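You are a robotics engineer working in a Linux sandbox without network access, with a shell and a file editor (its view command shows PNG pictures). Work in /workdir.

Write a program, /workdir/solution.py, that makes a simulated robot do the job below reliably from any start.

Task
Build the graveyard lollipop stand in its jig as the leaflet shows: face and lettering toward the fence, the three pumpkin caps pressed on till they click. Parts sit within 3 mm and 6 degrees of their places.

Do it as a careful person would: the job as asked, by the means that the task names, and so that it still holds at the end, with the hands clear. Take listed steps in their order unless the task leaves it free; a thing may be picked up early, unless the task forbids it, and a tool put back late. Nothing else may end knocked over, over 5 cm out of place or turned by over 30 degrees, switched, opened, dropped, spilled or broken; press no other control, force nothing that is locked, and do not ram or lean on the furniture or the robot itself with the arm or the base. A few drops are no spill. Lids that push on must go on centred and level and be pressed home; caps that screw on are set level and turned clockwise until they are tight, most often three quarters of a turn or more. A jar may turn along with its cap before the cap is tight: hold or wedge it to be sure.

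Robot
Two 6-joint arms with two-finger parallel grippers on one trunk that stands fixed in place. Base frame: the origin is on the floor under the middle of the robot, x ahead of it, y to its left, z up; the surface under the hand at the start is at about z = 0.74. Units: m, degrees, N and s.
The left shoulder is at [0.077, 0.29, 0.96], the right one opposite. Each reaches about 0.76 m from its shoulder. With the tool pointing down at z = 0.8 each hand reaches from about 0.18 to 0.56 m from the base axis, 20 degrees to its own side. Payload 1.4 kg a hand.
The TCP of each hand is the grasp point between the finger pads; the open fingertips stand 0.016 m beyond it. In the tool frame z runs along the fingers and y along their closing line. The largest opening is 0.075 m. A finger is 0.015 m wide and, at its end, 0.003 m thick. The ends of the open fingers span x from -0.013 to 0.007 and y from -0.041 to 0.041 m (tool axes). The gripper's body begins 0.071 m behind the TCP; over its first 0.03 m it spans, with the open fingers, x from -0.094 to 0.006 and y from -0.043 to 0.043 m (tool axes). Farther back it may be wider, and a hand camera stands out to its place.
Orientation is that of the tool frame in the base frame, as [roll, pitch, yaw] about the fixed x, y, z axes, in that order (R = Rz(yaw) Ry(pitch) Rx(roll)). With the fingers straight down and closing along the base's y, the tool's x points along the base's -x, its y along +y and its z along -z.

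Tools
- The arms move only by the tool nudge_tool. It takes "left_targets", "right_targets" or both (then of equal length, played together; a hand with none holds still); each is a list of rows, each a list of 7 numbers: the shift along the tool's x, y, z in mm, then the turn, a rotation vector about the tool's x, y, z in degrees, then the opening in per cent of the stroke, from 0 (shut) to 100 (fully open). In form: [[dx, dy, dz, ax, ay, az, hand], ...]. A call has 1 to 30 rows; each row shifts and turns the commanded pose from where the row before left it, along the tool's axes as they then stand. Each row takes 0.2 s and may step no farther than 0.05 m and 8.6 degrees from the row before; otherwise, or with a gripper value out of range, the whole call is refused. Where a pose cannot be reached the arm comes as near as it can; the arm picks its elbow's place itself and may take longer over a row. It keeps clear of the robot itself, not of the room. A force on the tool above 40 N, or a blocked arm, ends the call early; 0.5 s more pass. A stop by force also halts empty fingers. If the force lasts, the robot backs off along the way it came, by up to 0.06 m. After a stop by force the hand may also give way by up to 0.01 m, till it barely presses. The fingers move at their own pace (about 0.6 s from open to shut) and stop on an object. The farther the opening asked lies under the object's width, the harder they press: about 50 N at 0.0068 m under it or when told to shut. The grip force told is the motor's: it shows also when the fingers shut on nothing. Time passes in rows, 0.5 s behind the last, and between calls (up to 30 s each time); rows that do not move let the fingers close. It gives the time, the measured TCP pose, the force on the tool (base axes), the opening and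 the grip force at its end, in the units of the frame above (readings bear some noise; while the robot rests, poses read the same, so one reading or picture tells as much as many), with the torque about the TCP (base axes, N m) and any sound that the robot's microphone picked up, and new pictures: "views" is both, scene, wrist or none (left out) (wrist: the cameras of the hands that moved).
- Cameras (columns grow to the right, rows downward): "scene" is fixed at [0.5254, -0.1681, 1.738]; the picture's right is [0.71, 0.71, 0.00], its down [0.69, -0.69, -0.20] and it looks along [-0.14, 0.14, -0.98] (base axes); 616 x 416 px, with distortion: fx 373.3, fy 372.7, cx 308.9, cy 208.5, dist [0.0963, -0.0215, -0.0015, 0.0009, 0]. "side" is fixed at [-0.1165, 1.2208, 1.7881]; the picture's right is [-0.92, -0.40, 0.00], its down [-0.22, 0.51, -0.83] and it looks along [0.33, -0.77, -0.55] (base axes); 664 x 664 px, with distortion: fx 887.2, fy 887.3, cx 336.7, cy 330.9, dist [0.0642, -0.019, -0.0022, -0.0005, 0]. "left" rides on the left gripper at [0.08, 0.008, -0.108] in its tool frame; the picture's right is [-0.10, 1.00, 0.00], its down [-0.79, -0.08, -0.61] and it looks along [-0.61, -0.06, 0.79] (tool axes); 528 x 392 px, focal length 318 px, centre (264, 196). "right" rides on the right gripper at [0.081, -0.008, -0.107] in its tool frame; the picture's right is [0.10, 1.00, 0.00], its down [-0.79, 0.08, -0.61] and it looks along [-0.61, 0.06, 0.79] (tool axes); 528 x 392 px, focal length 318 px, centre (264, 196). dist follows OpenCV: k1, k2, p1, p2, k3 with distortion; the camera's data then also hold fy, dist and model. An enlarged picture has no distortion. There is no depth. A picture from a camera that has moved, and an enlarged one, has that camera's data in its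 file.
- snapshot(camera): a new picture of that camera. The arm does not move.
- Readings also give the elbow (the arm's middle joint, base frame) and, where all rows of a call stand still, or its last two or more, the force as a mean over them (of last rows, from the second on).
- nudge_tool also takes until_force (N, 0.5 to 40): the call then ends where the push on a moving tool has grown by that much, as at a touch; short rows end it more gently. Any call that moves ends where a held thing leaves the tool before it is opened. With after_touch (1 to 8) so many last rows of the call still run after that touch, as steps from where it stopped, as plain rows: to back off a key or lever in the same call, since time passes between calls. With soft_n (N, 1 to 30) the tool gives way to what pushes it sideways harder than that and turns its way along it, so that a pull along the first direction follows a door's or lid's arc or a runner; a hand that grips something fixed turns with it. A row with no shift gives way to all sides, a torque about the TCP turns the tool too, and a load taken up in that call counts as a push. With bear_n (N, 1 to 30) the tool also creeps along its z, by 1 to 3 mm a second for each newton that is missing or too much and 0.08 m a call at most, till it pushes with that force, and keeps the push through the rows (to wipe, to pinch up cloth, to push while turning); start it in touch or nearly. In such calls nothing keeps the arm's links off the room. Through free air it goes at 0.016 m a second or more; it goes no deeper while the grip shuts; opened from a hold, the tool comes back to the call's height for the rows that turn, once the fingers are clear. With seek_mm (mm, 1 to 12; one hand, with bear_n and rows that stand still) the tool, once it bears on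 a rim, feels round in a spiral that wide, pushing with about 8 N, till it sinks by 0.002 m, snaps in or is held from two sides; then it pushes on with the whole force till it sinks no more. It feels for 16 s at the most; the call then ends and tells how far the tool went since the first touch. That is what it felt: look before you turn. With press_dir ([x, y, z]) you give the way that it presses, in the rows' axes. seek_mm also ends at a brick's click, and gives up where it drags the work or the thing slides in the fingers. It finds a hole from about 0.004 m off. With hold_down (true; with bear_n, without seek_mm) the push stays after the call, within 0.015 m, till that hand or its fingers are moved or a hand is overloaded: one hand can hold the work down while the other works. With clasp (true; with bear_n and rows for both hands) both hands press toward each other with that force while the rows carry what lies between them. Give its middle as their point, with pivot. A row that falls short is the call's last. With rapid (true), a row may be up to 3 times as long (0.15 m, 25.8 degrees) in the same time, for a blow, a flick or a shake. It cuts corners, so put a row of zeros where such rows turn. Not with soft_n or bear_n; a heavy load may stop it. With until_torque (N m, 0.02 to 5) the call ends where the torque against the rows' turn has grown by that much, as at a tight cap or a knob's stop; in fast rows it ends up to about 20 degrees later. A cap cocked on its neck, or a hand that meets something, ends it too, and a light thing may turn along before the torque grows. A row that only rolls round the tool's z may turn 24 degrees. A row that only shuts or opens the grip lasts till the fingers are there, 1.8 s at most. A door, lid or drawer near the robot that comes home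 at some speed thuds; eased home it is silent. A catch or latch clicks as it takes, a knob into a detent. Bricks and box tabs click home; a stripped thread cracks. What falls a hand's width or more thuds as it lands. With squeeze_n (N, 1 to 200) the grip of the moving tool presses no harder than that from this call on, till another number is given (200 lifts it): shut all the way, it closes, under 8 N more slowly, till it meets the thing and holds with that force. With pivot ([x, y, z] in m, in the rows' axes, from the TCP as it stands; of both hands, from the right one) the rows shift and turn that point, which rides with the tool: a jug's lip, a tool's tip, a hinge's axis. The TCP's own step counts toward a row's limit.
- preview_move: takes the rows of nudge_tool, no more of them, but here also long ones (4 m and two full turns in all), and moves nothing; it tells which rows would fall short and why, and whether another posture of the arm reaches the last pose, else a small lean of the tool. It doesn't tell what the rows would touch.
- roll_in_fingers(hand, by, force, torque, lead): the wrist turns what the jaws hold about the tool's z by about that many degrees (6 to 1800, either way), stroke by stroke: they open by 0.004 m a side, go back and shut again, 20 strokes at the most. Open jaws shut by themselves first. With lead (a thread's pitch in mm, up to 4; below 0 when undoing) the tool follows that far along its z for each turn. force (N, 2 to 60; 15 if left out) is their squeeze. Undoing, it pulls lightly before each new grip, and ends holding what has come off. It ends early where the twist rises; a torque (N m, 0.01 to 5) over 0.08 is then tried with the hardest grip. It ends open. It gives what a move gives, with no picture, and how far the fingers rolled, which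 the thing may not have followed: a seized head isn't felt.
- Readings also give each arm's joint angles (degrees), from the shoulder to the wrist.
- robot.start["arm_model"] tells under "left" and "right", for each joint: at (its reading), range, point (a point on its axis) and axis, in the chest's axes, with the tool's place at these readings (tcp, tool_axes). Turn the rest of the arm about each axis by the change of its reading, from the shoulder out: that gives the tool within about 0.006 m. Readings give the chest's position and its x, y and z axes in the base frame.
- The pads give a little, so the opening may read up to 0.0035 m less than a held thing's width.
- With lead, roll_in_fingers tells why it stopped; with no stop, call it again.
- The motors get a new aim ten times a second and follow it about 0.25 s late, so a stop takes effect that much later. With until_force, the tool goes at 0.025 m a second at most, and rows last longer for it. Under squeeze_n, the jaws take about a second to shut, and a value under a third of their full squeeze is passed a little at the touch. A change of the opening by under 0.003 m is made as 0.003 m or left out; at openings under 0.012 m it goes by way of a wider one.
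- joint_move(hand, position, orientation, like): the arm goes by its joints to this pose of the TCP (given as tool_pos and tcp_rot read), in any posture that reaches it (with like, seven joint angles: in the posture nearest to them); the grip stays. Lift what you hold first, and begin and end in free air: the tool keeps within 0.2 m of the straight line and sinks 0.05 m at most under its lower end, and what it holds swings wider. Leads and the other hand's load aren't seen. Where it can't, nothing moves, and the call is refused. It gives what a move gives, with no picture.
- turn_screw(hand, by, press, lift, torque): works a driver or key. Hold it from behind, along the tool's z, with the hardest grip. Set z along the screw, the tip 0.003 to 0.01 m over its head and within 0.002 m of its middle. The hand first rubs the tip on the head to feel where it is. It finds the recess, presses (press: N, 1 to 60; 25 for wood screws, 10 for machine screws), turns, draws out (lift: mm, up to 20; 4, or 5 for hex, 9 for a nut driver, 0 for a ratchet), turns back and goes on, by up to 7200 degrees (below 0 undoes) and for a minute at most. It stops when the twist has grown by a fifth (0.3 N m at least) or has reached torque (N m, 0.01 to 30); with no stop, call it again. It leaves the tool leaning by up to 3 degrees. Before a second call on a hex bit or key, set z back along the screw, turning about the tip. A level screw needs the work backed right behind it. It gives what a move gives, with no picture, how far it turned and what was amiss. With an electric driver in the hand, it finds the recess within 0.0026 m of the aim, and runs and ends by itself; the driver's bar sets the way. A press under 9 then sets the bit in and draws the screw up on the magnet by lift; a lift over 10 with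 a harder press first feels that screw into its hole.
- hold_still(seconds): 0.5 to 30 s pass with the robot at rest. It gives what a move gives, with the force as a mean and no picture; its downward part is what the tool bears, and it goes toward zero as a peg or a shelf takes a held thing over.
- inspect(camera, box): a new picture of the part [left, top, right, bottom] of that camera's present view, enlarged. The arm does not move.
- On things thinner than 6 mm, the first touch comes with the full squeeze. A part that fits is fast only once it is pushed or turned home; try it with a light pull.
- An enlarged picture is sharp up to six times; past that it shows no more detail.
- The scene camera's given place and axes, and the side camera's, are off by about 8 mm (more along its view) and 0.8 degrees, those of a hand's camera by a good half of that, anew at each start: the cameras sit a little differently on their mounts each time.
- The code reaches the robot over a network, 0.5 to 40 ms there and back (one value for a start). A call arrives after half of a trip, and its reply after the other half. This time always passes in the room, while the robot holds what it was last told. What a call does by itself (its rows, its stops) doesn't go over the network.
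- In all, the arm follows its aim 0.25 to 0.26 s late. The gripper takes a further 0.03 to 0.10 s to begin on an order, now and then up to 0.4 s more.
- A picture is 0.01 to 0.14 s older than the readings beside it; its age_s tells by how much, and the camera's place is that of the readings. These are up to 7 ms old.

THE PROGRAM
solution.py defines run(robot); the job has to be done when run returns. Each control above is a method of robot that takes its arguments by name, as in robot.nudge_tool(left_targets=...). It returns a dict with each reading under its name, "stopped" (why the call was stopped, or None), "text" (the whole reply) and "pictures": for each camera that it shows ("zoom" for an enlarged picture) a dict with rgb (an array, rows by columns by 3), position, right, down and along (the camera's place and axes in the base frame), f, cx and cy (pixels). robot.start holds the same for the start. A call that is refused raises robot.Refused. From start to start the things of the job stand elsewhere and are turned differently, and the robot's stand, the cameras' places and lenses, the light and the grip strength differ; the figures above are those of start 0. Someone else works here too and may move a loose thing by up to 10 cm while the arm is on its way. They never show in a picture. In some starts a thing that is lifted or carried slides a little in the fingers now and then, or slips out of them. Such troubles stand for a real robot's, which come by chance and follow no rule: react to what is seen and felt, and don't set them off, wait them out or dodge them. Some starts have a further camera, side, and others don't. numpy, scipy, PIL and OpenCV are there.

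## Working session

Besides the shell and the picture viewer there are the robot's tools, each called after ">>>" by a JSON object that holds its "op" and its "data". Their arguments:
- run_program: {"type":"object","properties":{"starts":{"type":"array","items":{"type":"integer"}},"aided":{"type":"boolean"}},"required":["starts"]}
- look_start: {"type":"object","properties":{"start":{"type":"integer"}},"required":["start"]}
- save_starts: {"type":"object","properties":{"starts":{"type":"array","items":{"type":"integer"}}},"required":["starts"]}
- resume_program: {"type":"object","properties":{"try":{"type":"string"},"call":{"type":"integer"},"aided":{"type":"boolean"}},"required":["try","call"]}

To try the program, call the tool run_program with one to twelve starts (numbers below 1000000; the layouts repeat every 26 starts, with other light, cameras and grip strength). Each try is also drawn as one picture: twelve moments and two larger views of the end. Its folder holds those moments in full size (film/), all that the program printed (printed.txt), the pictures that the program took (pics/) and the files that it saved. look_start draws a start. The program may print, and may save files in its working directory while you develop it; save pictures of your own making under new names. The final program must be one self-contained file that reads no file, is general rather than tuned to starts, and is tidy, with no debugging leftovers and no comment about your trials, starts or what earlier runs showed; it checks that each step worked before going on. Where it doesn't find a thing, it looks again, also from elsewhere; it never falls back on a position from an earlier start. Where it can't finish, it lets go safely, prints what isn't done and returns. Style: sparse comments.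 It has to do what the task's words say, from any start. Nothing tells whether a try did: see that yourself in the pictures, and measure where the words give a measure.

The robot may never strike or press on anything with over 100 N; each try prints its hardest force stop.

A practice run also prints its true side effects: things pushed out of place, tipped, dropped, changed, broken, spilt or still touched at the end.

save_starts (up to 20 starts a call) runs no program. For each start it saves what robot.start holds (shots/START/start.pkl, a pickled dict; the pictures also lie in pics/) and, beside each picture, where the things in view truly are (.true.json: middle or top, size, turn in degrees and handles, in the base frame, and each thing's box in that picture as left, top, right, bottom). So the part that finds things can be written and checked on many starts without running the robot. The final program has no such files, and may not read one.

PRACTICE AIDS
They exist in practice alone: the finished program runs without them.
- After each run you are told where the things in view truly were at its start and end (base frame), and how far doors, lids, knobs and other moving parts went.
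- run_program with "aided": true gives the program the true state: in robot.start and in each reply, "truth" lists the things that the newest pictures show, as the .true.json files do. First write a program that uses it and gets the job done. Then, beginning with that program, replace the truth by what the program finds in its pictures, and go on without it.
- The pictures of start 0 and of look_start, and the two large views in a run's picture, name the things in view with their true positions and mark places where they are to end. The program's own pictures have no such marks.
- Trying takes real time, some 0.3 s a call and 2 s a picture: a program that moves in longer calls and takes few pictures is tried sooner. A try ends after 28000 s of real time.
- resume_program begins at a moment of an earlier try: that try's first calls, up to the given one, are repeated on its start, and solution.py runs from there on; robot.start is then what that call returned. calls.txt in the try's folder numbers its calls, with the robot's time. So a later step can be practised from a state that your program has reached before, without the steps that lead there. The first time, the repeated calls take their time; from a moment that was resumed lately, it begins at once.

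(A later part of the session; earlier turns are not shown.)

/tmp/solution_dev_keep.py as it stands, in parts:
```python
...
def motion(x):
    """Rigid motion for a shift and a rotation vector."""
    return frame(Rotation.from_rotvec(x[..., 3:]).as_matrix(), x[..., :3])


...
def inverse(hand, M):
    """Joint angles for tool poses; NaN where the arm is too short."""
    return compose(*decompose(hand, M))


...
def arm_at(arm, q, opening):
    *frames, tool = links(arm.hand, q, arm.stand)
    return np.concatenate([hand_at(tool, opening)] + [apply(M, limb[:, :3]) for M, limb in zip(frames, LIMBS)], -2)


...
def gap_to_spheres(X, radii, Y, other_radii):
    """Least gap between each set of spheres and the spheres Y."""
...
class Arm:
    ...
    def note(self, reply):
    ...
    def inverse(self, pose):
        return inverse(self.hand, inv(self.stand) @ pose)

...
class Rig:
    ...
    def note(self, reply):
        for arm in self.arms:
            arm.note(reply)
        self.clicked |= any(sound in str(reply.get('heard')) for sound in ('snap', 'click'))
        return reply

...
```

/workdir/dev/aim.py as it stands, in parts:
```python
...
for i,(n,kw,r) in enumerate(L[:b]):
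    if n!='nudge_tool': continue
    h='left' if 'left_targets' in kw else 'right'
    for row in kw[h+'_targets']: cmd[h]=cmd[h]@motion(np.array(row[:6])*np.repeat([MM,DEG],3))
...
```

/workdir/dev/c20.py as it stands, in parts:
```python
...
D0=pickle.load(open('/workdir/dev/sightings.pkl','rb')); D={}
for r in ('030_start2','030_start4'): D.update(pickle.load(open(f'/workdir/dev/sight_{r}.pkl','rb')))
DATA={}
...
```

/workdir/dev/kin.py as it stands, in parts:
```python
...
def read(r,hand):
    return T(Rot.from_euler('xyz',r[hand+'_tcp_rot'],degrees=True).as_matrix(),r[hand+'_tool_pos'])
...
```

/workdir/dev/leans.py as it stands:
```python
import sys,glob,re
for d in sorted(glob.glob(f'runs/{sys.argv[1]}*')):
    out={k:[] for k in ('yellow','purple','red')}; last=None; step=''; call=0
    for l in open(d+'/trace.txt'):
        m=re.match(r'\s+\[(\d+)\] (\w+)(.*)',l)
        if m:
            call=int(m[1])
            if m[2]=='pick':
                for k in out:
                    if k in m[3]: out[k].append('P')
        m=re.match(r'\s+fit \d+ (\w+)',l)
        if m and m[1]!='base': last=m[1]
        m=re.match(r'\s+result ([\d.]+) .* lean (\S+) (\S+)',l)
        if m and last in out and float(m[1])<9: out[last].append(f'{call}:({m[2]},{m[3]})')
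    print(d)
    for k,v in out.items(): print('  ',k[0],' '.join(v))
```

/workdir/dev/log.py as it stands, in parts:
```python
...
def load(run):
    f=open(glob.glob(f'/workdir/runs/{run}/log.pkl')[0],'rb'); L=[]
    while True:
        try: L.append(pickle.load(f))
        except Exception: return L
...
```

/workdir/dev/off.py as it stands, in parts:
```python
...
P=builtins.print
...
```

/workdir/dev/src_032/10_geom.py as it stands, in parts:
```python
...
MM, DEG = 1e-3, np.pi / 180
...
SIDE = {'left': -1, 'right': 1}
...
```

```bash
cd /workdir && cp /tmp/solution_dev_keep.py solution.py && cat src/40_room.py src/65_survey.py; head -c 700 shots/0/pics/*scene*.true.json
```

```text
# --------------------------------------------------------------- clearance

FAR = 0.025
WIDE = 0.075


class Thing:
    """Something in the room; it counts as lost while its place is not known."""

    def __init__(self, kind, pose=None, shape=None):
        self.kind, self.pose, self.shape = kind, pose, shape or SHAPES[kind]
        self.lost = pose is None
        self.racked = self.handled = self.slipped = False

    def put(self, pose):
        self.pose, self.lost = pose, False


def fixture(pose, x, y, z, kind='fixture'):
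    return Thing(kind, pose, Shape([('wood', block(x, y, z))]))


def zone(pose, x, y, z):
    """Space to keep out of; unlike a fixture it hides nothing."""
    return fixture(pose, x, y, z, 'zone')


def hand_spheres():
    """Rows of x, y, z, radius, and the side to which the sphere moves as the hand opens."""
    rows = []
    for z in (14.5, 11.5, 7.5, 2.5, -4, -11, -19, -29, -41, -56):
        r = np.interp(-z, (-16, 0, 13, 40, 56), (1.5, 3.25, 4.75, 9.5, 13.5))
        back = np.interp(-z, (-16, 32, 53), (-6, -50, -94))
        rows += [(x, side * r, z, r, side * 500) for x in np.linspace(back + r, 6 - r, 5) for side in (-1, 1)]
    rows += [(x, y, -78, 14, 0) for x in np.linspace(-85, -3, 5) for y in np.linspace(-34, 34, 4)]
    rows += [(-44, 0, z, 33, 0) for z in (-112, -140, -168, -196)]
    rows += [(x, 0, -122, 12, 0) for x in (-5, 10, 25, 40, 55, 70)]
    rows += [(87, y, -119, 17, 0) for y in (-9, 9)]
    return np.array(rows) * MM


HAND = hand_spheres()
LIMBS = [np.array(rows) * MM for rows in (
    [(0, 0, z, 45) for z in (100, 180, 264)],
    [(-60, 0, z, 40) for z in (20, 75, 130, 185)],
    [(0, 0, 0, 45), (0, 0, 74, 38), (-40, 0, 74, 38), (-68, 0, 74, 38)])]
OUTERMOST = np.union1d(ConvexHull(HAND[:, :3] + WIDE * HAND[:, 4:] * (0, 1, 0)).vertices, np.arange(20, len(HAND), 7))
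RADII = np.concatenate([HAND[:, 3]] + [limb[:, 3] for limb in LIMBS])


def hand_at(tool, opening):
    return apply(tool, HAND[:, :3] + np.asarray(opening)[..., None, None] * HAND[:, 4:] * (0, 1, 0))


def arm_at(arm, q, opening):
    *frames, tool = links(arm.hand, q, arm.stand)
    return np.concatenate([hand_at(tool, opening)] + [apply(M, limb[:, :3]) for M, limb in zip(frames, LIMBS)], -2)


def gap_to_own_arm(hand, q):
    """Gap that is left before the robot would hold the hand off its own upper arm and mount."""
    upper, _, _, tool = links(hand, q)
    X = hand_at(np.eye(4), WIDE)[OUTERMOST]
    on_arm, on_mount = apply(inv(upper) @ tool, X), apply(tool, X) - mount(hand)
    return (np.minimum(norm(on_arm - np.clip(on_arm, 0, (0, 0, UPPER)), axis=-1) - 0.048,
                       norm(on_mount - np.clip(on_mount, (0, 0, -0.11), 0), axis=-1) - 0.065) - HAND[OUTERMOST, 3]).min(-1)


def gap_to_things(X, radii, things):
    """Least gap between each set of spheres and the things, up to FAR."""
    gap = np.full(len(X), FAR)
    if not len(X):
        return gap
    flat = X.reshape(-1, 3).astype(np.float32)
    tree = cKDTree(flat, balanced_tree=False, compact_nodes=False, leafsize=64)
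    for thing in things:
        shape = thing.shape
        near = np.array(tree.query_ball_point(apply(thing.pose, shape.middle), shape.radius + radii.max() + FAR), int)
        local = apply(inv(thing.pose), flat[near].reshape(-1, 3))
        row, r = near // X.shape[1], radii[near % X.shape[1]]
        close = outside(local, shape.low, shape.high) - r < np.maximum(gap[row], 0)
        np.minimum.at(gap, row[close], shape.distance(local[close]) - r[close])
    return gap


def gap_to_spheres(X, radii, Y, other_radii):
    """Least gap between each set of spheres and the spheres Y."""
    gap = np.empty(len(X))
    for i in range(0, len(X), 40):
        A = X[i:i + 40]
        squares = (A * A).sum(-1)[..., None] + (Y * Y).sum(-1) - 2 * A @ Y.T
        gap[i:i + 40] = ((np.sqrt(np.maximum(squares, 0)) - other_radii).min(-1) - radii).min(-1)
    return gap


def gap_to_room(X, radii, things):
    return np.minimum(gap_to_things(X, radii, things), (X[..., 2] - radii).min(-1) - TABLE_Z + 2 * MM)


def shaded(origin, X, Y, radii):
    """Which of the points X lie behind one of the spheres Y, seen from origin."""
    rays, to = unit(X - origin), Y - origin
    along = rays @ to.T
    return (((to * to).sum(1) - along ** 2 < radii ** 2) & (along > 0)
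            & (along < norm(X - origin, axis=1)[:, None])).any(1)


# ------------------------------------------------------------------ survey

BENCH = (-0.37, 0.24), (-0.42, 0.37)
UPRIGHT, ON_BACK, ON_FRONT = np.eye(4), ry(90), ry(-90)

# Per kind: its most telling material, how high that sits on it (mm), and the ways in which it comes to rest.
LOOKS = {
    'pegged': ('bark', 35, [UPRIGHT, ON_BACK]), 'forked': ('bark', 90, [UPRIGHT, ON_BACK]),
    'ghost': ('white', 40, [UPRIGHT, ON_BACK, ON_FRONT]), 'cross': ('stone', 49, [UPRIGHT, ON_BACK]),
    'round': ('stone', 30, [UPRIGHT, ON_BACK]), 'pointed': ('stone', 30, [UPRIGHT, ON_BACK]),
    'post': ('black', 11, [UPRIGHT, ON_BACK]), 'rail': ('black', 4.5, [UPRIGHT, ON_BACK]),
    'cap': ('orange', 9, [UPRIGHT, ON_BACK, ry(145)]), 'leaflet': ('paper', 20, [ry(28.7)]),
    'rack': ('pine', 0, [UPRIGHT]), 'tray': ('pine', 0, [UPRIGHT]),
    **{colour: (colour, 90, [ry(83)]) for colour in STICK_HOLES},
}


def mosaic(robot, wide, X, zoom=3):
    """One sharp picture, pieced together from enlargements, of the part of the scene view that shows the points X."""
    uv = wide.project(X)
    uv = uv[wide.shows(uv, 0)]
    low, high = np.floor(uv.min(0)), np.ceil(uv.max(0))
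    size = tuple(int(v) for v in zoom * (high - low))
    f, centre = zoom * wide.f, zoom * (wide.centre - low)

    def paste(picture, canvas):
        k = f / picture['f']
        corner = centre - 0.5 - k * (np.array([picture['cx'], picture['cy']]) - 0.5)
        return cv2.warpAffine(picture['rgb'], np.c_[k * np.eye(2), corner], size, canvas, cv2.INTER_LINEAR,
                              cv2.BORDER_TRANSPARENT)

    canvas = paste(wide.picture, np.zeros((*size[::-1], 3), np.uint8))
    tile = wide.size / zoom
    rows = np.floor((uv[:, 1] - low[1]) / (tile[1] - 6))
    for row in np.unique(rows):
        u = uv[rows == row, 0]
        for left in np.arange(u.min(), u.max() + 1, tile[0] - 6):
            corner = np.clip((left - 3, low[1] + row * (tile[1] - 6) - 3), 0, wide.size - tile)
            box = [int(v) for v in (*corner, *(corner + tile))]
            canvas = paste(robot.inspect(camera='scene', box=box)['pictures']['zoom'], canvas)
    return View({'rgb': canvas, 'f': f, 'cx': centre[0], 'cy': centre[1]}, wide.eye)


def anchor(kind):
    return np.array([0, 0, LOOKS[kind][1] * MM])


def rested(kind, turn):
    """The pose, so turned, in which a thing stands on the level zero with its anchor over the origin."""
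    pose = turn @ frame(None, -anchor(kind))
    return shift(z=-apply(pose, np.vstack(SHAPES[kind].corners))[:, 2].min()) @ pose


def ground_level(X, supports, inset=0.0):
    """Height of the bench, or of the flat-topped things on it, under the points."""
    level = np.full(X.shape[:-1], TABLE_Z)
    for thing in supports:
        over = (np.abs(apply(inv(thing.pose), X)[..., :2]) < thing.shape.high[:2] - inset).all(-1)
        level[over] = np.maximum(level[over], thing.pose[2, 3])
    return level


def draped(kind, pose, supports):
    """A lying pose, tilted onto whatever it would cut through."""
    a, b = grid(np.arange(-40, 41, 4), np.arange(-40, 41, 4))
    about = frame(None, apply(pose, anchor(kind)))
    poses = about @ rx(a) @ ry(b) @ inv(about) @ pose
    X = apply(poses, SKINS[kind][::2])
    lift = (ground_level(X, supports, 0.002) - X[..., 2]).max(1)
    if pose[2, 2] > 0.7 or lift[len(a) // 2] < 0.003:
        return pose
    k = (lift + 0.1 * MM * np.hypot(a, b)).argmin()
    return shift(z=lift[k]) @ poses[k]


def likely_poses(thing, view, spots, blockers, turns, yaws=None, count=6):
    """The best few resting poses for a thing, by a sweep over the spots (points on what it may lie on)."""
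    kind, shape, material = thing.kind, thing.shape, LOOKS[thing.kind][0]
    size = norm(np.vstack(shape.corners) - anchor(kind), axis=1).max()
    origin, found = view.eye.pose[:3, 3], []
    for turn in turns:
        rest = rested(kind, turn)
        X = spots + apply(rest, anchor(kind))
        uv = view.project(X)
        ij = np.clip(uv, 0, view.size - 1).astype(int)
        fitting = view.colour(material, 2)[ij[:, 1], ij[:, 0]] * view.shows(uv)
        keep = np.argsort(-fitting)[:6000]
        keep = keep[fitting[keep] > (0.25 if material != 'pine' else -1)]
        keep = keep[~hidden(origin, X[keep], [*blockers, *view.eye.blockers])]
        cells = np.floor(spots[keep, :2] / 0.16) @ (1, 100)
        period = 360 / len(PINCHES[kind][1]) if kind in PINCHES and turn is UPRIGHT else 360
        for cell in np.unique(cells):
            at = spots[keep[cells == cell]]
            middle = at[norm(at - at.mean(0), axis=1).argmin()]
            blur = (3 if size < 0.04 else 6) * max(1, round(view.f * MM / norm(middle - origin)))
            for yaw in np.arange(0, period, max(5, 0.008 / size / DEG)) if yaws is None else yaws:
                outline = Outline(shape, frame(None, middle) @ rz(yaw) @ rest, view, (), 60, 300)
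                if len(outline):
                    poses = frame(None, at) @ rz(yaw) @ rest
                    score = outline.score(poses, blur) / len(outline)
                    found += [(score[k], poses[k]) for k in np.argsort(-score)[:4]]
    best = []
    for _, pose in sorted(found, key=lambda entry: -entry[0])[:400]:
        corners = apply(pose, box_points(shape.low, shape.high))
        if all(norm(corners - other, axis=1).max() > 0.008 + size / 5 for _, other in best):
            best.append((pose, corners))
    return [pose for pose, _ in best[:count]]


def best_fit(thing, poses, views, blockers, mm=(3, 3, 1), degrees=(1.5, 1.5, 3)):
    """The fit, begun at one of the poses, that agrees best with the views; None if there is no fair one."""
    spot, material = anchor(thing.kind), LOOKS[thing.kind][0]

    def fair(fit):
        taken = (shape.distance(apply(inv(pose) @ fit.pose, spot)[None], shape.materials == material)[0] < 1 * MM
                 for shape, pose in blockers)
        return fit.support > 0.5 and fit.points > 20 and not any(taken)

    def merit(fit):
        return fit.merit * (0.85 if thing.kind == 'cap' and not thing.handled and fit.pose[2, 2] < 0.9 else 1)

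    fits = [Fit(thing.shape, Guess(pose, mm, degrees, frame(None, apply(pose, spot))), views, blockers) for pose in poses]
    return max(filter(fair, fits), key=merit, default=None)


class Survey:
    """Keeps track of the things on the bench with the scene camera."""

    AREAS = {'leaflet': ((0.06, 0.28), (-0.22, 0.22)), 'rack': ((-0.28, 0.14), (-0.38, -0.16)),
             'tray': ((-0.28, 0.18), (0.14, 0.36))}

    def __init__(self, rig, parts, camera, balance):
        self.rig, self.parts, self.camera, self.balance = rig, parts, camera, balance
        self.holders = {kind: Thing(kind) for kind in self.AREAS}
        self.blocks = Thing('blocks')
        self.phantoms = []
        for part in parts:
            part.racked = part.kind in RACK_PLACES
        rig.things += [*self.holders.values(), self.blocks, *parts]

    def view(self):
        """The whole bench, with the camera's pose tied to the base."""
        rig = self.rig
        picture = straightened(rig.robot.snapshot(camera='scene')['pictures']['scene'])
        eye = Eye(Guess(self.camera, (3, 3, 8), 0.6), self.balance, rig.hands())
        view = mosaic(rig.robot, View(picture, eye), self.spots(*BENCH, 0.02))
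        if sight(eye, rig.base.shape, rig.base.pose, [view], rig.blockers(rig.base)):
            self.camera = eye.pose
        return view

    def supports(self):
        return [thing for thing in self.rig.loose() if thing.kind in ('base', 'rack', 'tray')]

    def spots(self, xs, ys, step, supports=()):
        """A grid, given in the base's frame, on the bench and the supports."""
        x, y = grid(np.arange(*xs, step), np.arange(*ys, step))
        X = apply(self.rig.base.pose, np.c_[x, y, 0 * x])
        return np.c_[X[:, :2], ground_level(X, supports)]

    def confirm(self, thing, view):
        """Marks a thing as lost if the view shows that it has left its place."""
        if not thing.lost:
            guess = Guess(thing.pose, 1.5, 1.0, frame(None, apply(thing.pose, thing.shape.middle)))
            fit = Fit(thing.shape, guess, [view], self.rig.blockers(thing))
            moved = norm(apply(fit.pose, thing.shape.middle) - guess.about[:3, 3]) > 0.005
            thing.lost = fit.points > 20 and (fit.support < 0.4 or moved)

    def find_holder(self, holder, view):
        racked = [part for part in self.parts if part.racked and holder.kind == 'rack']
        pieces = [(material, apply(pose, corners) / MM)
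                  for shape, pose in [(holder.shape, np.eye(4))] + [(part.shape, RACK_PLACES[part.kind]) for part in racked]
                  for material, corners in zip(shape.materials, shape.corners)]
        loaded = Thing(holder.kind, shape=Shape(pieces, floor=-1)) if racked else holder
        blockers = self.rig.blockers(holder, *racked)
        poses = likely_poses(loaded, view, self.spots(*self.AREAS[holder.kind], 0.006), blockers, LOOKS[holder.kind][2],
                             np.arange(-36, 37, 3), 4)
        fit = best_fit(loaded, poses, [view], blockers, (3, 3, 0.5), (0.3, 0.3, 3))
        if fit:
            holder.put(fit.pose)
            for part in racked:
                part.put(fit.pose @ RACK_PLACES[part.kind])
        elif holder.pose is not None:
            holder.lost = False

    def find(self, part, view):
        """Searches a view for a part."""
        spots, turns = self.spots(*BENCH, 0.003, self.supports()), LOOKS[part.kind][2]
        blocked = part.kind == 'rail' and not part.handled
        if blocked:
            spots[:, 2] = TABLE_Z - self.blocks.shape.low[2]
        blockers = self.rig.blockers(self.blocks)
        poses = likely_poses(part, view, spots, blockers, turns[:1] if part.kind in ('cap', 'rail') else turns)
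        poses = [draped(part.kind, pose, self.supports()) for pose in poses
                 if all(kind != part.kind or norm(apply(pose, anchor(kind)) - at) > 0.01 for kind, at in self.phantoms)]
        fit = best_fit(part, poses, [view], blockers)
        self.trace(part, fit)
        if fit and fit.merit > 0.42:
            part.put(fit.pose)
            part.racked = False
            if blocked:
                self.blocks.put(fit.pose)

    def trace(self, *what):
        pass

    def update(self, view, wanted):
        """Checks the holders and the wanted parts, and searches for those that are not where they were."""
        for thing in [*self.holders.values(), *wanted]:
            self.confirm(thing, view)
        racked = [part for part in wanted if part.racked]
        self.holders['rack'].lost |= bool(racked) and all(part.lost for part in racked)
        for holder in self.holders.values():
            if holder.lost:
                self.find_holder(holder, view)
                for part in racked:
                    self.confirm(part, view)
        for part in sorted(wanted, key=lambda part: -part.shape.radius):
            if part.lost:
                self.find(part, view)


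{"time_s": 0.0, "things": [{"name": "pegged tree half", "centre": [0.513, -0.289, 0.816], "size": [0.084, 0.009, 0.143], "yaw": -101.0, "tilt": 0, "foot_top_z": [0.745, 0.888], "box": [252, 302, 285, 326]}, {"name": "forked tree half", "centre": [0.579, -0.302, 0.817], "size": [0.084, 0.009, 0.142], "yaw": -101.0, "tilt": 0, "foot_top_z": [0.746, 0.888], "box": [270, 327, 302, 352]}, {"name": "round gravestone", "centre": [0.368, -0.301, 0.782], "size": [0.044, 0.009, 0.075], "yaw": -101.0, "tilt": 0, "foot_top_z": [0.745, 0.82], "box": [218, 267, 238, 280]}, {"name": "cross gravestone", "centre": [0.436, -0.315, 0.788], "size": [0.044, 0.009, 0.087], "yaw": -101.0, "tilt": 0, "foot_top_z": 
```

```bash
cd /workdir && sed -n 1,40p src/10_geom.py; sed -n 75,158p src/20_shapes.py; cat /tmp/smoke.py; cat dev/rep.py
```

```text
"""Builds the graveyard lollipop stand.

The base in its jig serves to calibrate the arms and cameras. Each part is
found by fitting its shape to picture edges, picked with a planned grip (passed
between the hands where it has to be turned over), lined up over its place with
both hand cameras, and pushed home.
"""
import contextlib
import functools
import itertools

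import cv2
import numpy as np
from scipy.sparse.csgraph import dijkstra
from scipy.spatial import ConvexHull, cKDTree
from scipy.spatial.transform import Rotation

MM, DEG = 1e-3, np.pi / 180
UP = np.array([0.0, 0.0, 1.0])
TABLE_Z = 0.740
BASE_Z = 0.768
RNG = np.random.default_rng(0)
norm = np.linalg.norm


class Trouble(Exception):
    """A step did not work out."""


MISHAPS = Trouble, ValueError, IndexError, cv2.error


# ---------------------------------------------------------------- geometry

def frame(R=None, p=(0, 0, 0)):
    R = np.eye(3) if R is None else np.asarray(R)
    p = np.asarray(p, float)
    M = np.zeros(np.broadcast_shapes(R.shape[:-2], p.shape[:-1]) + (4, 4))
    M[..., :3, :3], M[..., :3, 3], M[..., 3, 3] = R, p, 1
    return M
def arch(radius, z, n):
    return [(radius * np.cos(a), z + radius * np.sin(a)) for a in np.linspace(0, np.pi, n + 1)]


def lathe(profile, n=24):
    a = np.arange(n) * 2 * np.pi / n
    grow = 1 + (np.pi / n) ** 2 / 3
    return [(grow * r * np.cos(t), grow * r * np.sin(t), z) for r, z in profile for t in a]


def ring(x, y, z, radius, n=20):
    return np.array(lathe([(radius, z)], n)) + (x, y, 0), UP


def slot(x, y):
    return np.array([(x + a * 4.9, y + b * 12.4, 0) for a, b in ((1, 1), (-1, 1), (-1, -1), (1, -1))]), UP


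def eye(y, z, wide, high):
    a = np.arange(14) * 2 * np.pi / 14
    return np.stack([np.full(14, -4.5), y - wide * np.cos(a), z + high * np.sin(a)], 1), np.array([-1.0, 0, 0])


def made_of(material, pieces):
    return [(material, corners) for corners in pieces]


# Places on the base: x away from the fence, y to the left, mm from its middle.
SLOTS = {'pegged': (20, -90), 'ghost': (50, -18), 'round': (-2, 98), 'cross': (-2, 40), 'pointed': (-2, -18)}
STICK_HOLES = {'yellow': (50, 112), 'purple': (50, 74), 'red': (50, 36)}
POST_HOLES = [(-52, -105), (-52, 0), (-52, 105)]

TAB = [('wood', block((-4.5, 4.5), (-12, 12), (-13.8, 0)) + block((-3.4, 3.4), (-10.9, 10.9), (-15,)))]
BRANCHES = (both_sides([(12.9, 48), (29.7, 60), (26.3, 67.5), (12.5, 63.2)])
            + both_sides([(29.7, 60), (41.7, 83), (35.5, 84.7), (26.3, 67.5)])
            + both_sides([(12.4, 83.7), (23.5, 96), (18.5, 102.5), (11.4, 98.2)])
            + both_sides([(23.5, 96), (29.5, 119), (23.2, 121), (18.5, 102.5)]))


def lollipop(colour):
    ball = [(3.2, 75.3), (10.1, 79.5), (12.8, 85.7), (12.8, 93), (9.9, 100), (2.5, 103)]
    return Shape([('stick', lathe([(2, 0), (2, 67)], 16)), (colour, lathe([(5.7, 66.8), (2.6, 75.3)], 16)),
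                  (colour, lathe(ball, 16))], rough=0.25)


SHAPES = {
    'base': Shape([('green', block((-70, 70), (-130, 130), (-26, 0)))],
                  [slot(*p) for p in SLOTS.values()] + [ring(*p, 0, 2.4, 12) for p in STICK_HOLES.values()]
                  + [ring(*p, 0, 5.2) for p in POST_HOLES], floor=-1),
    'pegged': Shape(TAB + made_of('bark', [mirrored([(16.5, 0), (13.8, 12)]), mirrored([(13.8, 12), (12.8, 60)])]
                                  + both_sides([(5, 60), (12.8, 60), (12.5, 84), (11, 128), (6.5, 128), (5, 125)]) + BRANCHES)),
    'forked': Shape(made_of('bark', both_sides([(6.5, 0), (16.5, 0), (13.8, 12), (5, 12), (5, 3)])
                            + both_sides([(13.8, 12), (12.8, 62), (5, 62), (5, 12)])
                            + [mirrored([(12.8, 62), (12.5, 84), (11.6, 100), (9, 130), (0, 142)])] + BRANCHES)),
    'ghost': Shape(TAB + made_of('white', [mirrored([(23, 0), (20, 30)]),
                                           plate([(20, 30), (-20, 30)] + arch(18, 70, 10))]
                                 + both_sides([(20, 30), (29, 43), (25, 49), (19, 46)])),
                   [eye(-6, 74, 3.2, 4.4), eye(6, 74, 3.2, 4.4), eye(0, 62, 3.4, 5)]),
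    'round': Shape(TAB + made_of('stone', [plate([(22, 0), (-22, 0)] + arch(22, 38, 10))])),
    'cross': Shape(TAB + made_of('stone', [mirrored([(18, 0), (18, 8), (8, 12)]), mirrored([(8, 12), (8, 72)]),
                                           mirrored([(22, 42), (22, 56)])])),
    'pointed': Shape(TAB + made_of('stone', [mirrored([(22, 0), (22, 42), (13, 57), (0, 68)])])),
    'yellow': lollipop('yellow'), 'purple': lollipop('purple'), 'red': lollipop('red'),
    'post': Shape([('wood', lathe([(4.8, -14), (4.8, 0)])), ('black', lathe([(7.5, 0), (7.5, 22)])),
                   ('wood', lathe([(4, 22), (4, 41), (3, 42)]))]),
    'rail': Shape([('black', block((-10, 10), (-122, 122), (0, 9)))], [ring(0, y, 9, 4.8) for _, y in POST_HOLES]),
    'cap': Shape([('orange', lathe([(9.1, 0), (11.7, 3.3), (11.7, 13.7), (9.1, 17)], 16)),
                  ('green', lathe([(2.3, 17), (1.9, 23)], 12))], [(ring(0, 0, 0, 4.2)[0][::-1], -UP)], rough=0.35),
    'rack': Shape([('pine', block((-135.5, 135.5), (-75, 75), (-19.5, 0)))], floor=-1),
    'tray': Shape([('pine', block((-92.5, 92.5), (-75, 75), (-19.5, 0)))],
                  [ring(x, y, 0, r, 12) for x in (-67.5, -2.5, 62.5) for y, r in ((0, 5.2), (-54, 2.4))], floor=-1),
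    'blocks': Shape([('pine', block((-20, 20), (y - 6, y + 6), (-11.5, 0))) for y in (-71, 71)]),
    'leaflet': Shape([('paper', block((0, 3), (-208, 208), (0, 304)))]),
}

# The finger on the tool's +y side, shut.
FINGER = Shape(made_of('black', [
    [(-5, 0, 16), (6, 0, 16), (-4, 3, 16), (6, 3, 16), (-33, 0, -13), (6, 0, -13), (-30, 9.5, -13), (6, 9.5, -13)],
    [(-33, 0, -13), (6, 0, -13), (-30, 9.5, -13), (6, 9.5, -13), (-60, 1, -40), (6, 1, -40), (-60, 19, -40), (6, 19, -40)],
    [(-60, 1, -40), (6, 1, -40), (-60, 19, -40), (6, 19, -40)] + block((-94, 6), (2, 27), (-68, -53))]))
PALM = Shape(made_of('black', [block((-94, 6), (-43, 43), (-87, -63)), block((-94, -16), (-28, 28), (-200, -87)),
                               block((-16, 100), (-18, 18), (-134, -116))]))


exec(open('/workdir/dev/rep.py').read())
print('ok')
exec(open('/workdir/dev/off.py').read())
from log import load
from pics import getpic, sheet
_quiet[0]=1
def sync(job,L,i):
    """readings as of call i"""
    j=i
    while 'left_tool_pos' not in L[j][2]: j-=1
    job.rig.note(L[j][2])
def views_at(job,L,i,zoom=True):
    """snapshot i and the inspect that follows"""
    assert L[i][0]=='snapshot',L[i][0]
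    sync(job,L,i); arm=[a for a in job.rig.arms if a.hand==L[i][1]['camera']][0]
    v=View(getpic(L,i),job.rig.eye(arm)); V=[v]
    if zoom and L[i+1][0]=='inspect': V.append(View(getpic(L,i+1),v.eye))
    return arm,V
def snaps(L,a,b): return [i for i in range(a,min(b,len(L))) if L[i][0]=='snapshot' and L[i][1]['camera']!='scene']
def show_fit(fit,views=None,crop=True):
    shape,V,bl=fit.seen; I=[]
    for v in views or V:
        pose=fit.seen_by(v); uv=v.project(apply(pose,np.vstack(shape.corners))); c=(uv.max(0)+uv.min(0))/2; h=max((uv.max(0)-uv.min(0))/(1.33,1))*0.65+4
        k=392/(2*h); M=np.array([[k,0,264-k*(c[0]-.5)],[0,k,196-k*(c[1]-.5)]])
        im=cv2.warpAffine(np.ascontiguousarray((255*(v.raw[:,:,::-1]/255)**0.7).astype(np.uint8)),M,(528,392),flags=cv2.INTER_CUBIC)
        o=Outline(shape,pose,v,bl,200)
        for p,kk in zip(o.uv,o.kind):
            p=M@np.r_[p-.5,1]; cv2.circle(im,(int(p[0]*16),int(p[1]*16)),16,[(255,255,0),(255,0,255),(0,255,255)][kk],-1,cv2.LINE_AA,4)
        I.append(im)
    return I
```

```bash
cd /workdir && cat dev/aim.py | head -30; cat > /tmp/gap.py <<'EOF'
exec(open('/workdir/dev/rep.py').read())
import re
for run,call in (('030_start2',2297),('030_start6',633),('030_start6',687),('032_start28',1034)):
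    L=load(run)
    arms={h:Arm(h) for h in SIDE}
    aim={}
    for h in SIDE: arms[h].note(L[0][2]); aim[h]=arms[h].reading
    for i,(n,kw,r) in enumerate(L[:call+1]):
        if n!='nudge_tool': continue
        h='left' if 'left_targets' in kw else 'right'
        rows=np.array(kw[h+'_targets'])
        poses=[];M=aim[h]
        for row in rows: M=M@motion(row[:6]*np.repeat([MM,DEG],3)); poses.append(M)
        if i==call:
            o='left' if h=='right' else 'right'
            k=[v for kk,v in r.items() if 'reach' in kk][0]
            for a in arms.values(): a.note(r)
            q=inverse(h,np.array(poses))
            X=arm_at(arms[h],q,arms[h].width); Y=arm_at(arms[o],arms[o].read,arms[o].width)
            P(run,call,k[:70]); P((gap_to_spheres(X,RADII,Y,RADII)*1000).round()[:12], 'cmd-read',((M-arms[h].reading)[:3,3]*1000).round())
        aim[h]=M
        if r['stopped']: arms[h].note(r); aim[h]=arms[h].reading
    del L
EOF
python3 /tmp/gap.py; python3 dev/leans.py 032 | cut -c1-200
```

```text
# aim.py RUN from to : true commanded pose (integrated rows) against the reading
import sys; sys.path.insert(0,'dev')
from log import load
import numpy as np
g={}; exec(open('src/10_geom.py').read(),g); globals().update(g)
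np.set_printoptions(precision=1,suppress=True,linewidth=200)
L=load(sys.argv[1]); a,b=int(sys.argv[2]),int(sys.argv[3])
def rd(r,h): return frame(Rotation.from_euler('xyz',r[h+'_tcp_rot'],degrees=True).as_matrix(),r[h+'_tool_pos'])
cmd={h:rd(L[0][2],h) for h in SIDE}
for i,(n,kw,r) in enumerate(L[:b]):
    if n!='nudge_tool': continue
    h='left' if 'left_targets' in kw else 'right'
    for row in kw[h+'_targets']: cmd[h]=cmd[h]@motion(np.array(row[:6])*np.repeat([MM,DEG],3))
    if r['stopped']: cmd[h]=rd(r,h)
    if i>=a: print(i,h[0],len(kw[h+'_targets']),'pos',np.array(r[h+'_tool_pos'])*1000,'read-cmd',(rd(r,h)[:3,3]-cmd[h][:3,3])*1000,twist(inv(cmd[h])@rd(r,h))[3:]/DEG,'F',r[h+'_ft_force'],'w',r[h+'_grip_width'],(r['stopped'] or '')[:50],r.get('heard') or '')
030_start2 2297 row 4 (row 4: the arm would meet the other arm; short by 0.002 m and 4
[ 6.  5.  3.  1.  1.  5. -2.  5. -2.  4. -1.  3.] cmd-read [-35.  -8. -70.]
030_start6 633 row 5 (row 5: the arm would meet the other arm; short by 0.004 m and 1
[  5.   2.  -3.  -9. -21. -25. -34. -39. -44. -42. -42. -38.] cmd-read [ 151. -119.  -61.]
030_start6 687 row 7 (row 7: the arm would meet the other arm; short by 0.014 m and 2
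[nan nan nan nan nan nan nan nan nan nan nan nan] cmd-read [759.  71. 362.]
032_start28 1034 row 3 (row 3: the arm would meet the other arm; short by 0.014 m and 2
[5. 8. 4. 6. 5. 5. 5.] cmd-read [-14.  -4. -30.]
runs/032_start11
   y P 435:(-0.2,-0.1) 721:(-0.1,-0.1) 1197:(-0.1,-0.2) 1501:(-0.1,-0.1)
   p P 577:(0.2,-0.5) 721:(0.0,-0.0) 1197:(-0.1,-0.1) 1501:(0.0,0.2)
   r P P 653:(-3.5,-3.8) 669:(-3.8,-3.8) P 713:(-1.5,3.4) 721:(-1.1,3.4) 1197:(-1.2,3.5) 1501:(-1.3,3.8) 1543:(-1.6,3.7) 1562:(-1.6,3.8) P 1630:(0.7,-0.8)
runs/032_start13
   y P 416:(-0.4,-0.4) 605:(0.0,0.0) 1117:(-0.0,-0.1) 1577:(0.1,0.2)
   p P P 499:(-1.5,-1.1) 605:(-1.7,-1.1) 1117:(-3.7,-2.0) 1151:(-3.6,-2.1) 1172:(-3.5,-2.1) P 1231:(0.7,-3.7) 1577:(1.0,-3.5)
   r P 597:(-1.1,-0.8) 605:(-0.9,-0.7) 1117:(-1.7,-1.9) 1577:(-2.0,-2.4)
runs/032_start14
   y P 381:(-3.5,2.8) 399:(-3.7,2.9) P 458:(3.5,-3.6) 476:(3.5,-3.8) P 519:(-3.5,3.5) 537:(-3.7,3.6) P 582:(0.9,-3.6) 786:(1.0,-3.5) 1550:(1.5,-3.5)
   p P 671:(3.6,1.5) 786:(3.7,1.4) 806:(3.8,1.5) 826:(3.9,1.6) P 869:(-2.4,-3.9) 887:(-1.7,-3.7) P 931:(-3.8,-1.6) 949:(-3.5,-1.4) 1550:(-3.6,-1.9) 1584:(-3.7,-2.0) 1602:(-3.9,-1.6) P 1638:(-0.9,-2.0)
   r P 778:(3.5,1.0) 786:(3.6,1.0) 1550:(3.5,0.3)
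runs/032_start27
   y P 451:(-3.6,0.1) 654:(-3.0,-0.6) 1173:(-3.0,-1.1) 1469:(-3.5,-1.2)
   p P 534:(0.1,0.0) 654:(-0.1,-0.1) 1173:(0.2,0.0) 1469:(-0.1,0.0)
   r P 646:(-0.1,0.3) 654:(0.1,0.4) 1173:(-0.0,-0.1) 1469:(-0.1,-0.2)
runs/032_start28
   y P P P 468:(-3.8,-1.0) 895:(-3.7,-3.8) 915:(-3.7,-3.8) 935:(-3.5,-3.7) P 977:(-0.5,0.1) 1739:(-0.1,-0.1) 2118:(0.1,0.1)
   p P 590:(-3.7,3.9) 608:(-3.6,3.9) P 672:(0.5,-2.2) 895:(2.8,-3.6) 985:(3.9,-3.6) 1003:(3.6,-3.6) P P P P 1251:(-0.7,-3.5) 1739:(-0.8,-3.7) 2118:(-1.1,-3.6)
   r P 750:(-3.9,-3.7) 768:(-3.7,-3.5) P 831:(-2.9,-3.5) 848:(-2.6,-3.7) P 886:(1.1,0.4) 895:(1.2,0.3) 1739:(3.6,3.5) 1773:(4.3,4.2) 1793:(3.8,3.7) P 1834:(-3.6,-0.7) 2118:(-3.6,-1.1)
runs/032_start3
   y P 374:(-3.9,-3.5) 392:(-3.6,-3.9) P 427:(-3.8,3.6) 444:(-3.6,3.6) P 488:(-3.8,-0.2) 1042:(-3.7,-3.5) 1062:(-3.7,-4.1) 1080:(-3.8,-4.0) P 1124:(-3.7,-1.6) 1142:(-3.8,-2.3) P 1186:(-1.6,3.8) 1820:(
   p P 595:(3.5,-2.5) 614:(4.0,-3.7) P 666:(-0.3,0.1) 1042:(0.1,-0.1) 1820:(-0.0,-0.1) 2212:(0.2,-0.0)
   r P 912:(3.8,-3.9) P 959:(3.9,-3.4) 976:(3.9,-3.9) P 1034:(-1.6,-1.3) 1042:(-1.6,-1.3) 1820:(-3.4,-3.2) 1854:(-3.6,-3.5) 1872:(-3.7,-3.9) P 1934:(0.0,3.6) 2212:(0.3,3.6)
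runs/032_start30
   y P 616:(2.0,-1.6) 831:(3.8,-2.0) 850:(3.4,-4.0) 869:(3.5,-3.7) P 938:(3.6,3.8) 955:(3.5,3.5) P 1006:(-4.0,3.5) 1025:(-3.9,3.7) P 1084:(0.6,2.6) 1589:(3.5,3.4) 1623:(3.8,3.5) 1642:(3.9,3.7) P 1679:
   p P P 717:(-3.8,0.5) 831:(-3.6,0.5) 1589:(-3.6,0.5) 2043:(-3.7,0.5)
   r P 823:(-1.5,0.3) 831:(-1.5,0.3) 1589:(-3.6,1.0) 2043:(-3.6,1.0)
runs/032_start33
   y P 361:(-2.8,-0.5) 648:(-3.8,-3.6) 668:(-3.8,-4.0) 687:(-3.7,-4.0) P 735:(0.7,-1.7) 1246:(1.5,-3.8) 1279:(1.6,-4.0) 1298:(1.6,-3.8) P 1356:(-0.2,-0.7) 1860:(0.0,0.0)
   p P P 487:(-3.6,3.3) 506:(-3.6,3.6) P 554:(-3.5,-0.7) 648:(-3.7,-0.9) 1246:(-3.6,-3.6) 1364:(-3.3,-3.8) 1383:(-3.6,-3.5) P 1426:(-3.6,1.2) 1860:(-3.6,3.5) 1900:(-3.7,3.6) 1917:(-3.4,3.7) P 1965:(0.
   r P 640:(3.5,0.0) 648:(3.5,0.2) 1246:(3.5,0.1) 1860:(3.7,0.6)
```

```bash
cd /workdir && for s in 3 14 27; do echo == $s; grep -E "plumb|result|STEP [2-5]|pick|insert" runs/032_start$s/trace.txt | sed -n '/STEP 2/,/STEP 5/p' | sed -E 's/ F \[.*//' | cut -c1-100 | head -42; done
```

```text
== 3
 STEP 2 yellow
    result 230.7 [-178.2  -34.5   -4.2] lean -39.6 -40.9 yaw -129
  [290] pick left yellow w4 play 14 tilt 3 at [-4.  0. 58.]
  [330] insert right tilt 60 at [-5. -1. 87.]
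    plumb [1.3 0.5 0.1] [   0.5    0.6    0.1   -0.8    0.1 -164.7]
    plumb [0.6 0.2 0.1] [   0.6    0.5    0.1    0.     0.3 -164.4]
    result 3.8 [0.8 0.5 0.2] lean -3.9 -3.5 yaw -164
    result 2.8 [0.9 1.9 0.4] lean -3.6 -3.9 yaw -164
  [402] pick left yellow w26 play 14 tilt 61 at [-3.  3. 88.]
    plumb [-0.1 -0.5  0.2] [   0.3   -0.4    0.2    0.4    0.  -164.9]
    result 3.9 [ 0.7 -0.5  0.3] lean -3.8 3.6 yaw -164
    result 4.3 [0.4 0.1 0.7] lean -3.6 3.6 yaw -165
  [455] pick left yellow w26 play 14 tilt 64 at [-4.  1. 88.]
    plumb [ 0.  -2.1  1. ] [   0.1    0.7    1.     0.4    2.5 -165.6]
    plumb [ 0.4 -0.2  0.2] [   0.5    0.7    0.2    0.2    0.8 -166.1]
    result 2.8 [0.6 0.1 0.3] lean -3.8 -0.2 yaw -166
 STEP 3 purple
    result 338.9 [-243.  -163.3   -5.1] lean -56.8 2.5 yaw -167
  [514] pick right purple w4 play 14 tilt 3 at [-4.  0. 58.]
  [552] insert left tilt 50 at [-4. -1. 87.]
    plumb [1.  0.4 0.1] [ 0.5 -1.3  0.1 -0.6  1.1 90.2]
    plumb [ 0.5 -0.4  0.1] [ 0.6 -1.1  0.1 -0.4  0.3 90. ]
    result 4.2 [-0.5 -1.   0.2] lean 3.5 -2.5 yaw 89
    result 3.4 [-1.1  0.9  0.4] lean 4.0 -3.7 yaw 90
  [624] pick left purple w26 play 14 tilt 45 at [-3. -2. 87.]
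    plumb [ 0.6 -0.2  1.3] [ 0.7  0.6  1.3  0.4 -0.4 89.4]
    plumb [-0.4  0.1  0.1] [-0.3 -0.1  0.1 -0.1  0.1 89. ]
    result 0.9 [-0.5  0.3  0.2] lean -0.3 0.1 yaw 89
 STEP 4 red
    result 249.1 [-286.   -70.7   -5.4] lean 53.3 19.8 yaw 21
  [692] pick left red w4 play 14 tilt 3 at [-4.  0. 58.]
  [730] insert right tilt 27 at [-3.  1. 85.]
    plumb [-1.6 -0.7  2. ] [   0.    -0.4    2.2    1.3   -0.2 -135.3]
    plumb [0.8 0.1 2. ] [   0.6    0.5    3.3   -0.     0.3 -135.1]
    plumb [0.6 0.4 2. ] [   0.6   -0.     3.1   -0.1   -0.3 -135.5]
    plumb [ 0.6 -0.2  2. ] [   0.5   -0.1   10.8   -0.     0.1 -135.7]
    result 2.6 [-1.4  1.9  0.5] lean 3.8 -3.9 yaw -134
  [922] pick right red w26 play 14 tilt 28 at [-2. -0. 86.]
    plumb [-0.   0.5  2. ] [   0.8    0.2    2.7    0.5   -0.6 -135.1]
    plumb [-0.5 -0.   0.1] [  -0.2   -0.2    0.1    0.2   -0.3 -135.1]
    result 4.1 [-0.6  0.1  0.2] lean 3.9 -3.4 yaw -135
    result 3.6 [-0.9  1.1  0.4] lean 3.9 -3.9 yaw -134
== 14
 STEP 2 yellow
    result 338.4 [-336.8  186.6   -5.2] lean 53.3 -19.7 yaw -18
  [304] pick left yellow w26 play 14 tilt 13 at [ 0.  0. 90.]
  [315] insert left tilt 70 at [-0. -0. 90.]
    plumb [ 0.8 -0.7  0.7] [  0.4  -0.5   0.7   0.1   0.3 -30. ]
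    plumb [ 0.2 -0.5  0.3] [  0.4  -0.4   0.3   0.1  -0.1 -30.3]
    result 3.3 [ 0.6 -0.3  0.4] lean -3.5 2.8 yaw -30
    result 4.8 [-0.1  0.6  1.3] lean -3.7 2.9 yaw -32
  [410] pick left yellow w26 play 14 tilt 65 at [ 4. -0. 88.]
    plumb [ 2.  -0.8  0.2] [  0.1  -0.6   0.2  -0.2   1.2 -30.4]
    plumb [ 0.8 -0.5  0.4] [  0.4  -0.2   0.4   0.1   0.3 -30.7]
    plumb [1.  0.1 0.2] [  0.4   0.2   0.2  -0.    0.4 -31.1]
    plumb [0.6 0.3 0.2] [  0.5   0.4   0.2   0.1   0.1 -31.3]
    result 3.7 [-0.4  0.6  0.3] lean 3.5 -3.6 yaw -32
    result 2.9 [-1.   1.8  1.3] lean 3.5 -3.8 yaw -31
  [487] pick left yellow w26 play 14 tilt 65 at [ 5. -1. 88.]
    plumb [ 1.3 -1.   0.2] [  0.4  -0.4   0.2   0.2   0.7 -30.7]
    plumb [0.1 0.1 0.3] [  0.4   0.1   0.3   0.   -0.2 -30.6]
    result 3.7 [ 0.6 -0.4  0.3] lean -3.5 3.5 yaw -31
    result 4.7 [0.2 0.1 1.1] lean -3.7 3.6 yaw -32
  [548] pick left yellow w26 play 14 tilt 65 at [ 4. -2. 88.]
    plumb [ 1.  -1.4  0.9] [  0.1  -0.3   0.9   0.6   0.7 -30. ]
    plumb [ 0.  -0.4  0.8] [  0.   -0.1   0.8   0.2   0.1 -29.8]
    result 3.0 [0.3 0.5 0.4] lean 0.9 -3.6 yaw -29
 STEP 3 purple
    result 301.3 [-332.4  103.2   -5.3] lean 53.1 -20.2 yaw -13
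  [610] pick right purple w26 play 14 tilt 13 at [-4. -0. 91.]
  [629] insert right tilt 72 at [-3. -0. 91.]
    plumb [0.9 0.5 0.2] [ 0.4  0.2  0.2 -0.1  0.4 29.5]
    plumb [ 0.  -0.   0.6] [-0.1  0.   0.6  0.1  0.1 30.1]
    result 3.0 [-0.7  0.1  0.4] lean 3.6 1.5 yaw 30
 STEP 4 red
    result 309.8 [-356.4  -13.    -5.8] lean 56.8 -0.9 yaw -2
  [699] pick right red w26 play 14 tilt 13 at [ 0.  0. 90.]
  [711] insert right tilt 70 at [-1.  0. 91.]
    plumb [0.9 0.3 0.2] [ 0.2  0.7  0.2  0.4  0.4 29.8]
    plumb [ 0.4 -0.2  0.2] [ 0.4 -0.1  0.2  0.1  0.  29.4]
    result 2.9 [-0.4  0.1  0.3] lean 3.5 1.0 yaw 29
 STEP 5 ghost
== 27
 STEP 2 yellow
    result 151.2 [112.2 120.9  -4.4] lean -56.3 8.6 yaw 157
  [397] pick left yellow w26 play 14 tilt 34 at [ 0.  0. 90.]
  [408] insert left tilt 50 at [-0.  0. 90.]
    plumb [0.8 0.  0.3] [ 0.3 -0.9  0.3 -0.5  0.5 29.5]
    plumb [0.1 0.4 0.5] [ 0.1 -0.9  0.6 -0.8  0.2 29.5]
    result 3.6 [ 0.4 -2.4  0.6] lean -3.6 0.1 yaw 30
 STEP 3 purple
    result 398.1 [-349.5  271.7   -4.8] lean 54.0 -17.8 yaw -10
  [479] pick right purple w26 play 14 tilt 20 at [-4. -1. 91.]
  [493] insert right tilt 70 at [-3. -1. 92.]
    plumb [ 0.5 -0.1  0.2] [ 0.8  0.2  0.2  0.1 -0.2 30.4]
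    result 1.0 [0.9 0.3 0.2] lean 0.1 0.0 yaw 31
 STEP 4 red
    result 242.7 [-264.9   93.    -5. ] lean 56.1 9.5 yaw 7
  [561] pick left red w26 play 14 tilt 13 at [ 0.  0. 90.]
  [574] insert left tilt 70 at [ 1. -0. 89.]
    plumb [-0.2 -0.9  0.3] [ -0.2  -0.5   0.3   0.2   0.2 -90.4]
    plumb [-0.2 -0.4  1.6] [  0.3  -0.3   1.6   0.3  -0.2 -90.9]
    plumb [ 0.8 -0.5  0.3] [  0.3  -0.5   0.3  -0.3   0.2 -90.8]
    plumb [ 0.1 -0.3  0.4] [  0.2  -0.5   0.4  -0.   -0.1 -91.1]
    result 0.6 [ 0.4 -0.4  0.5] lean -0.1 0.3 yaw -91
 STEP 5 ghost
```

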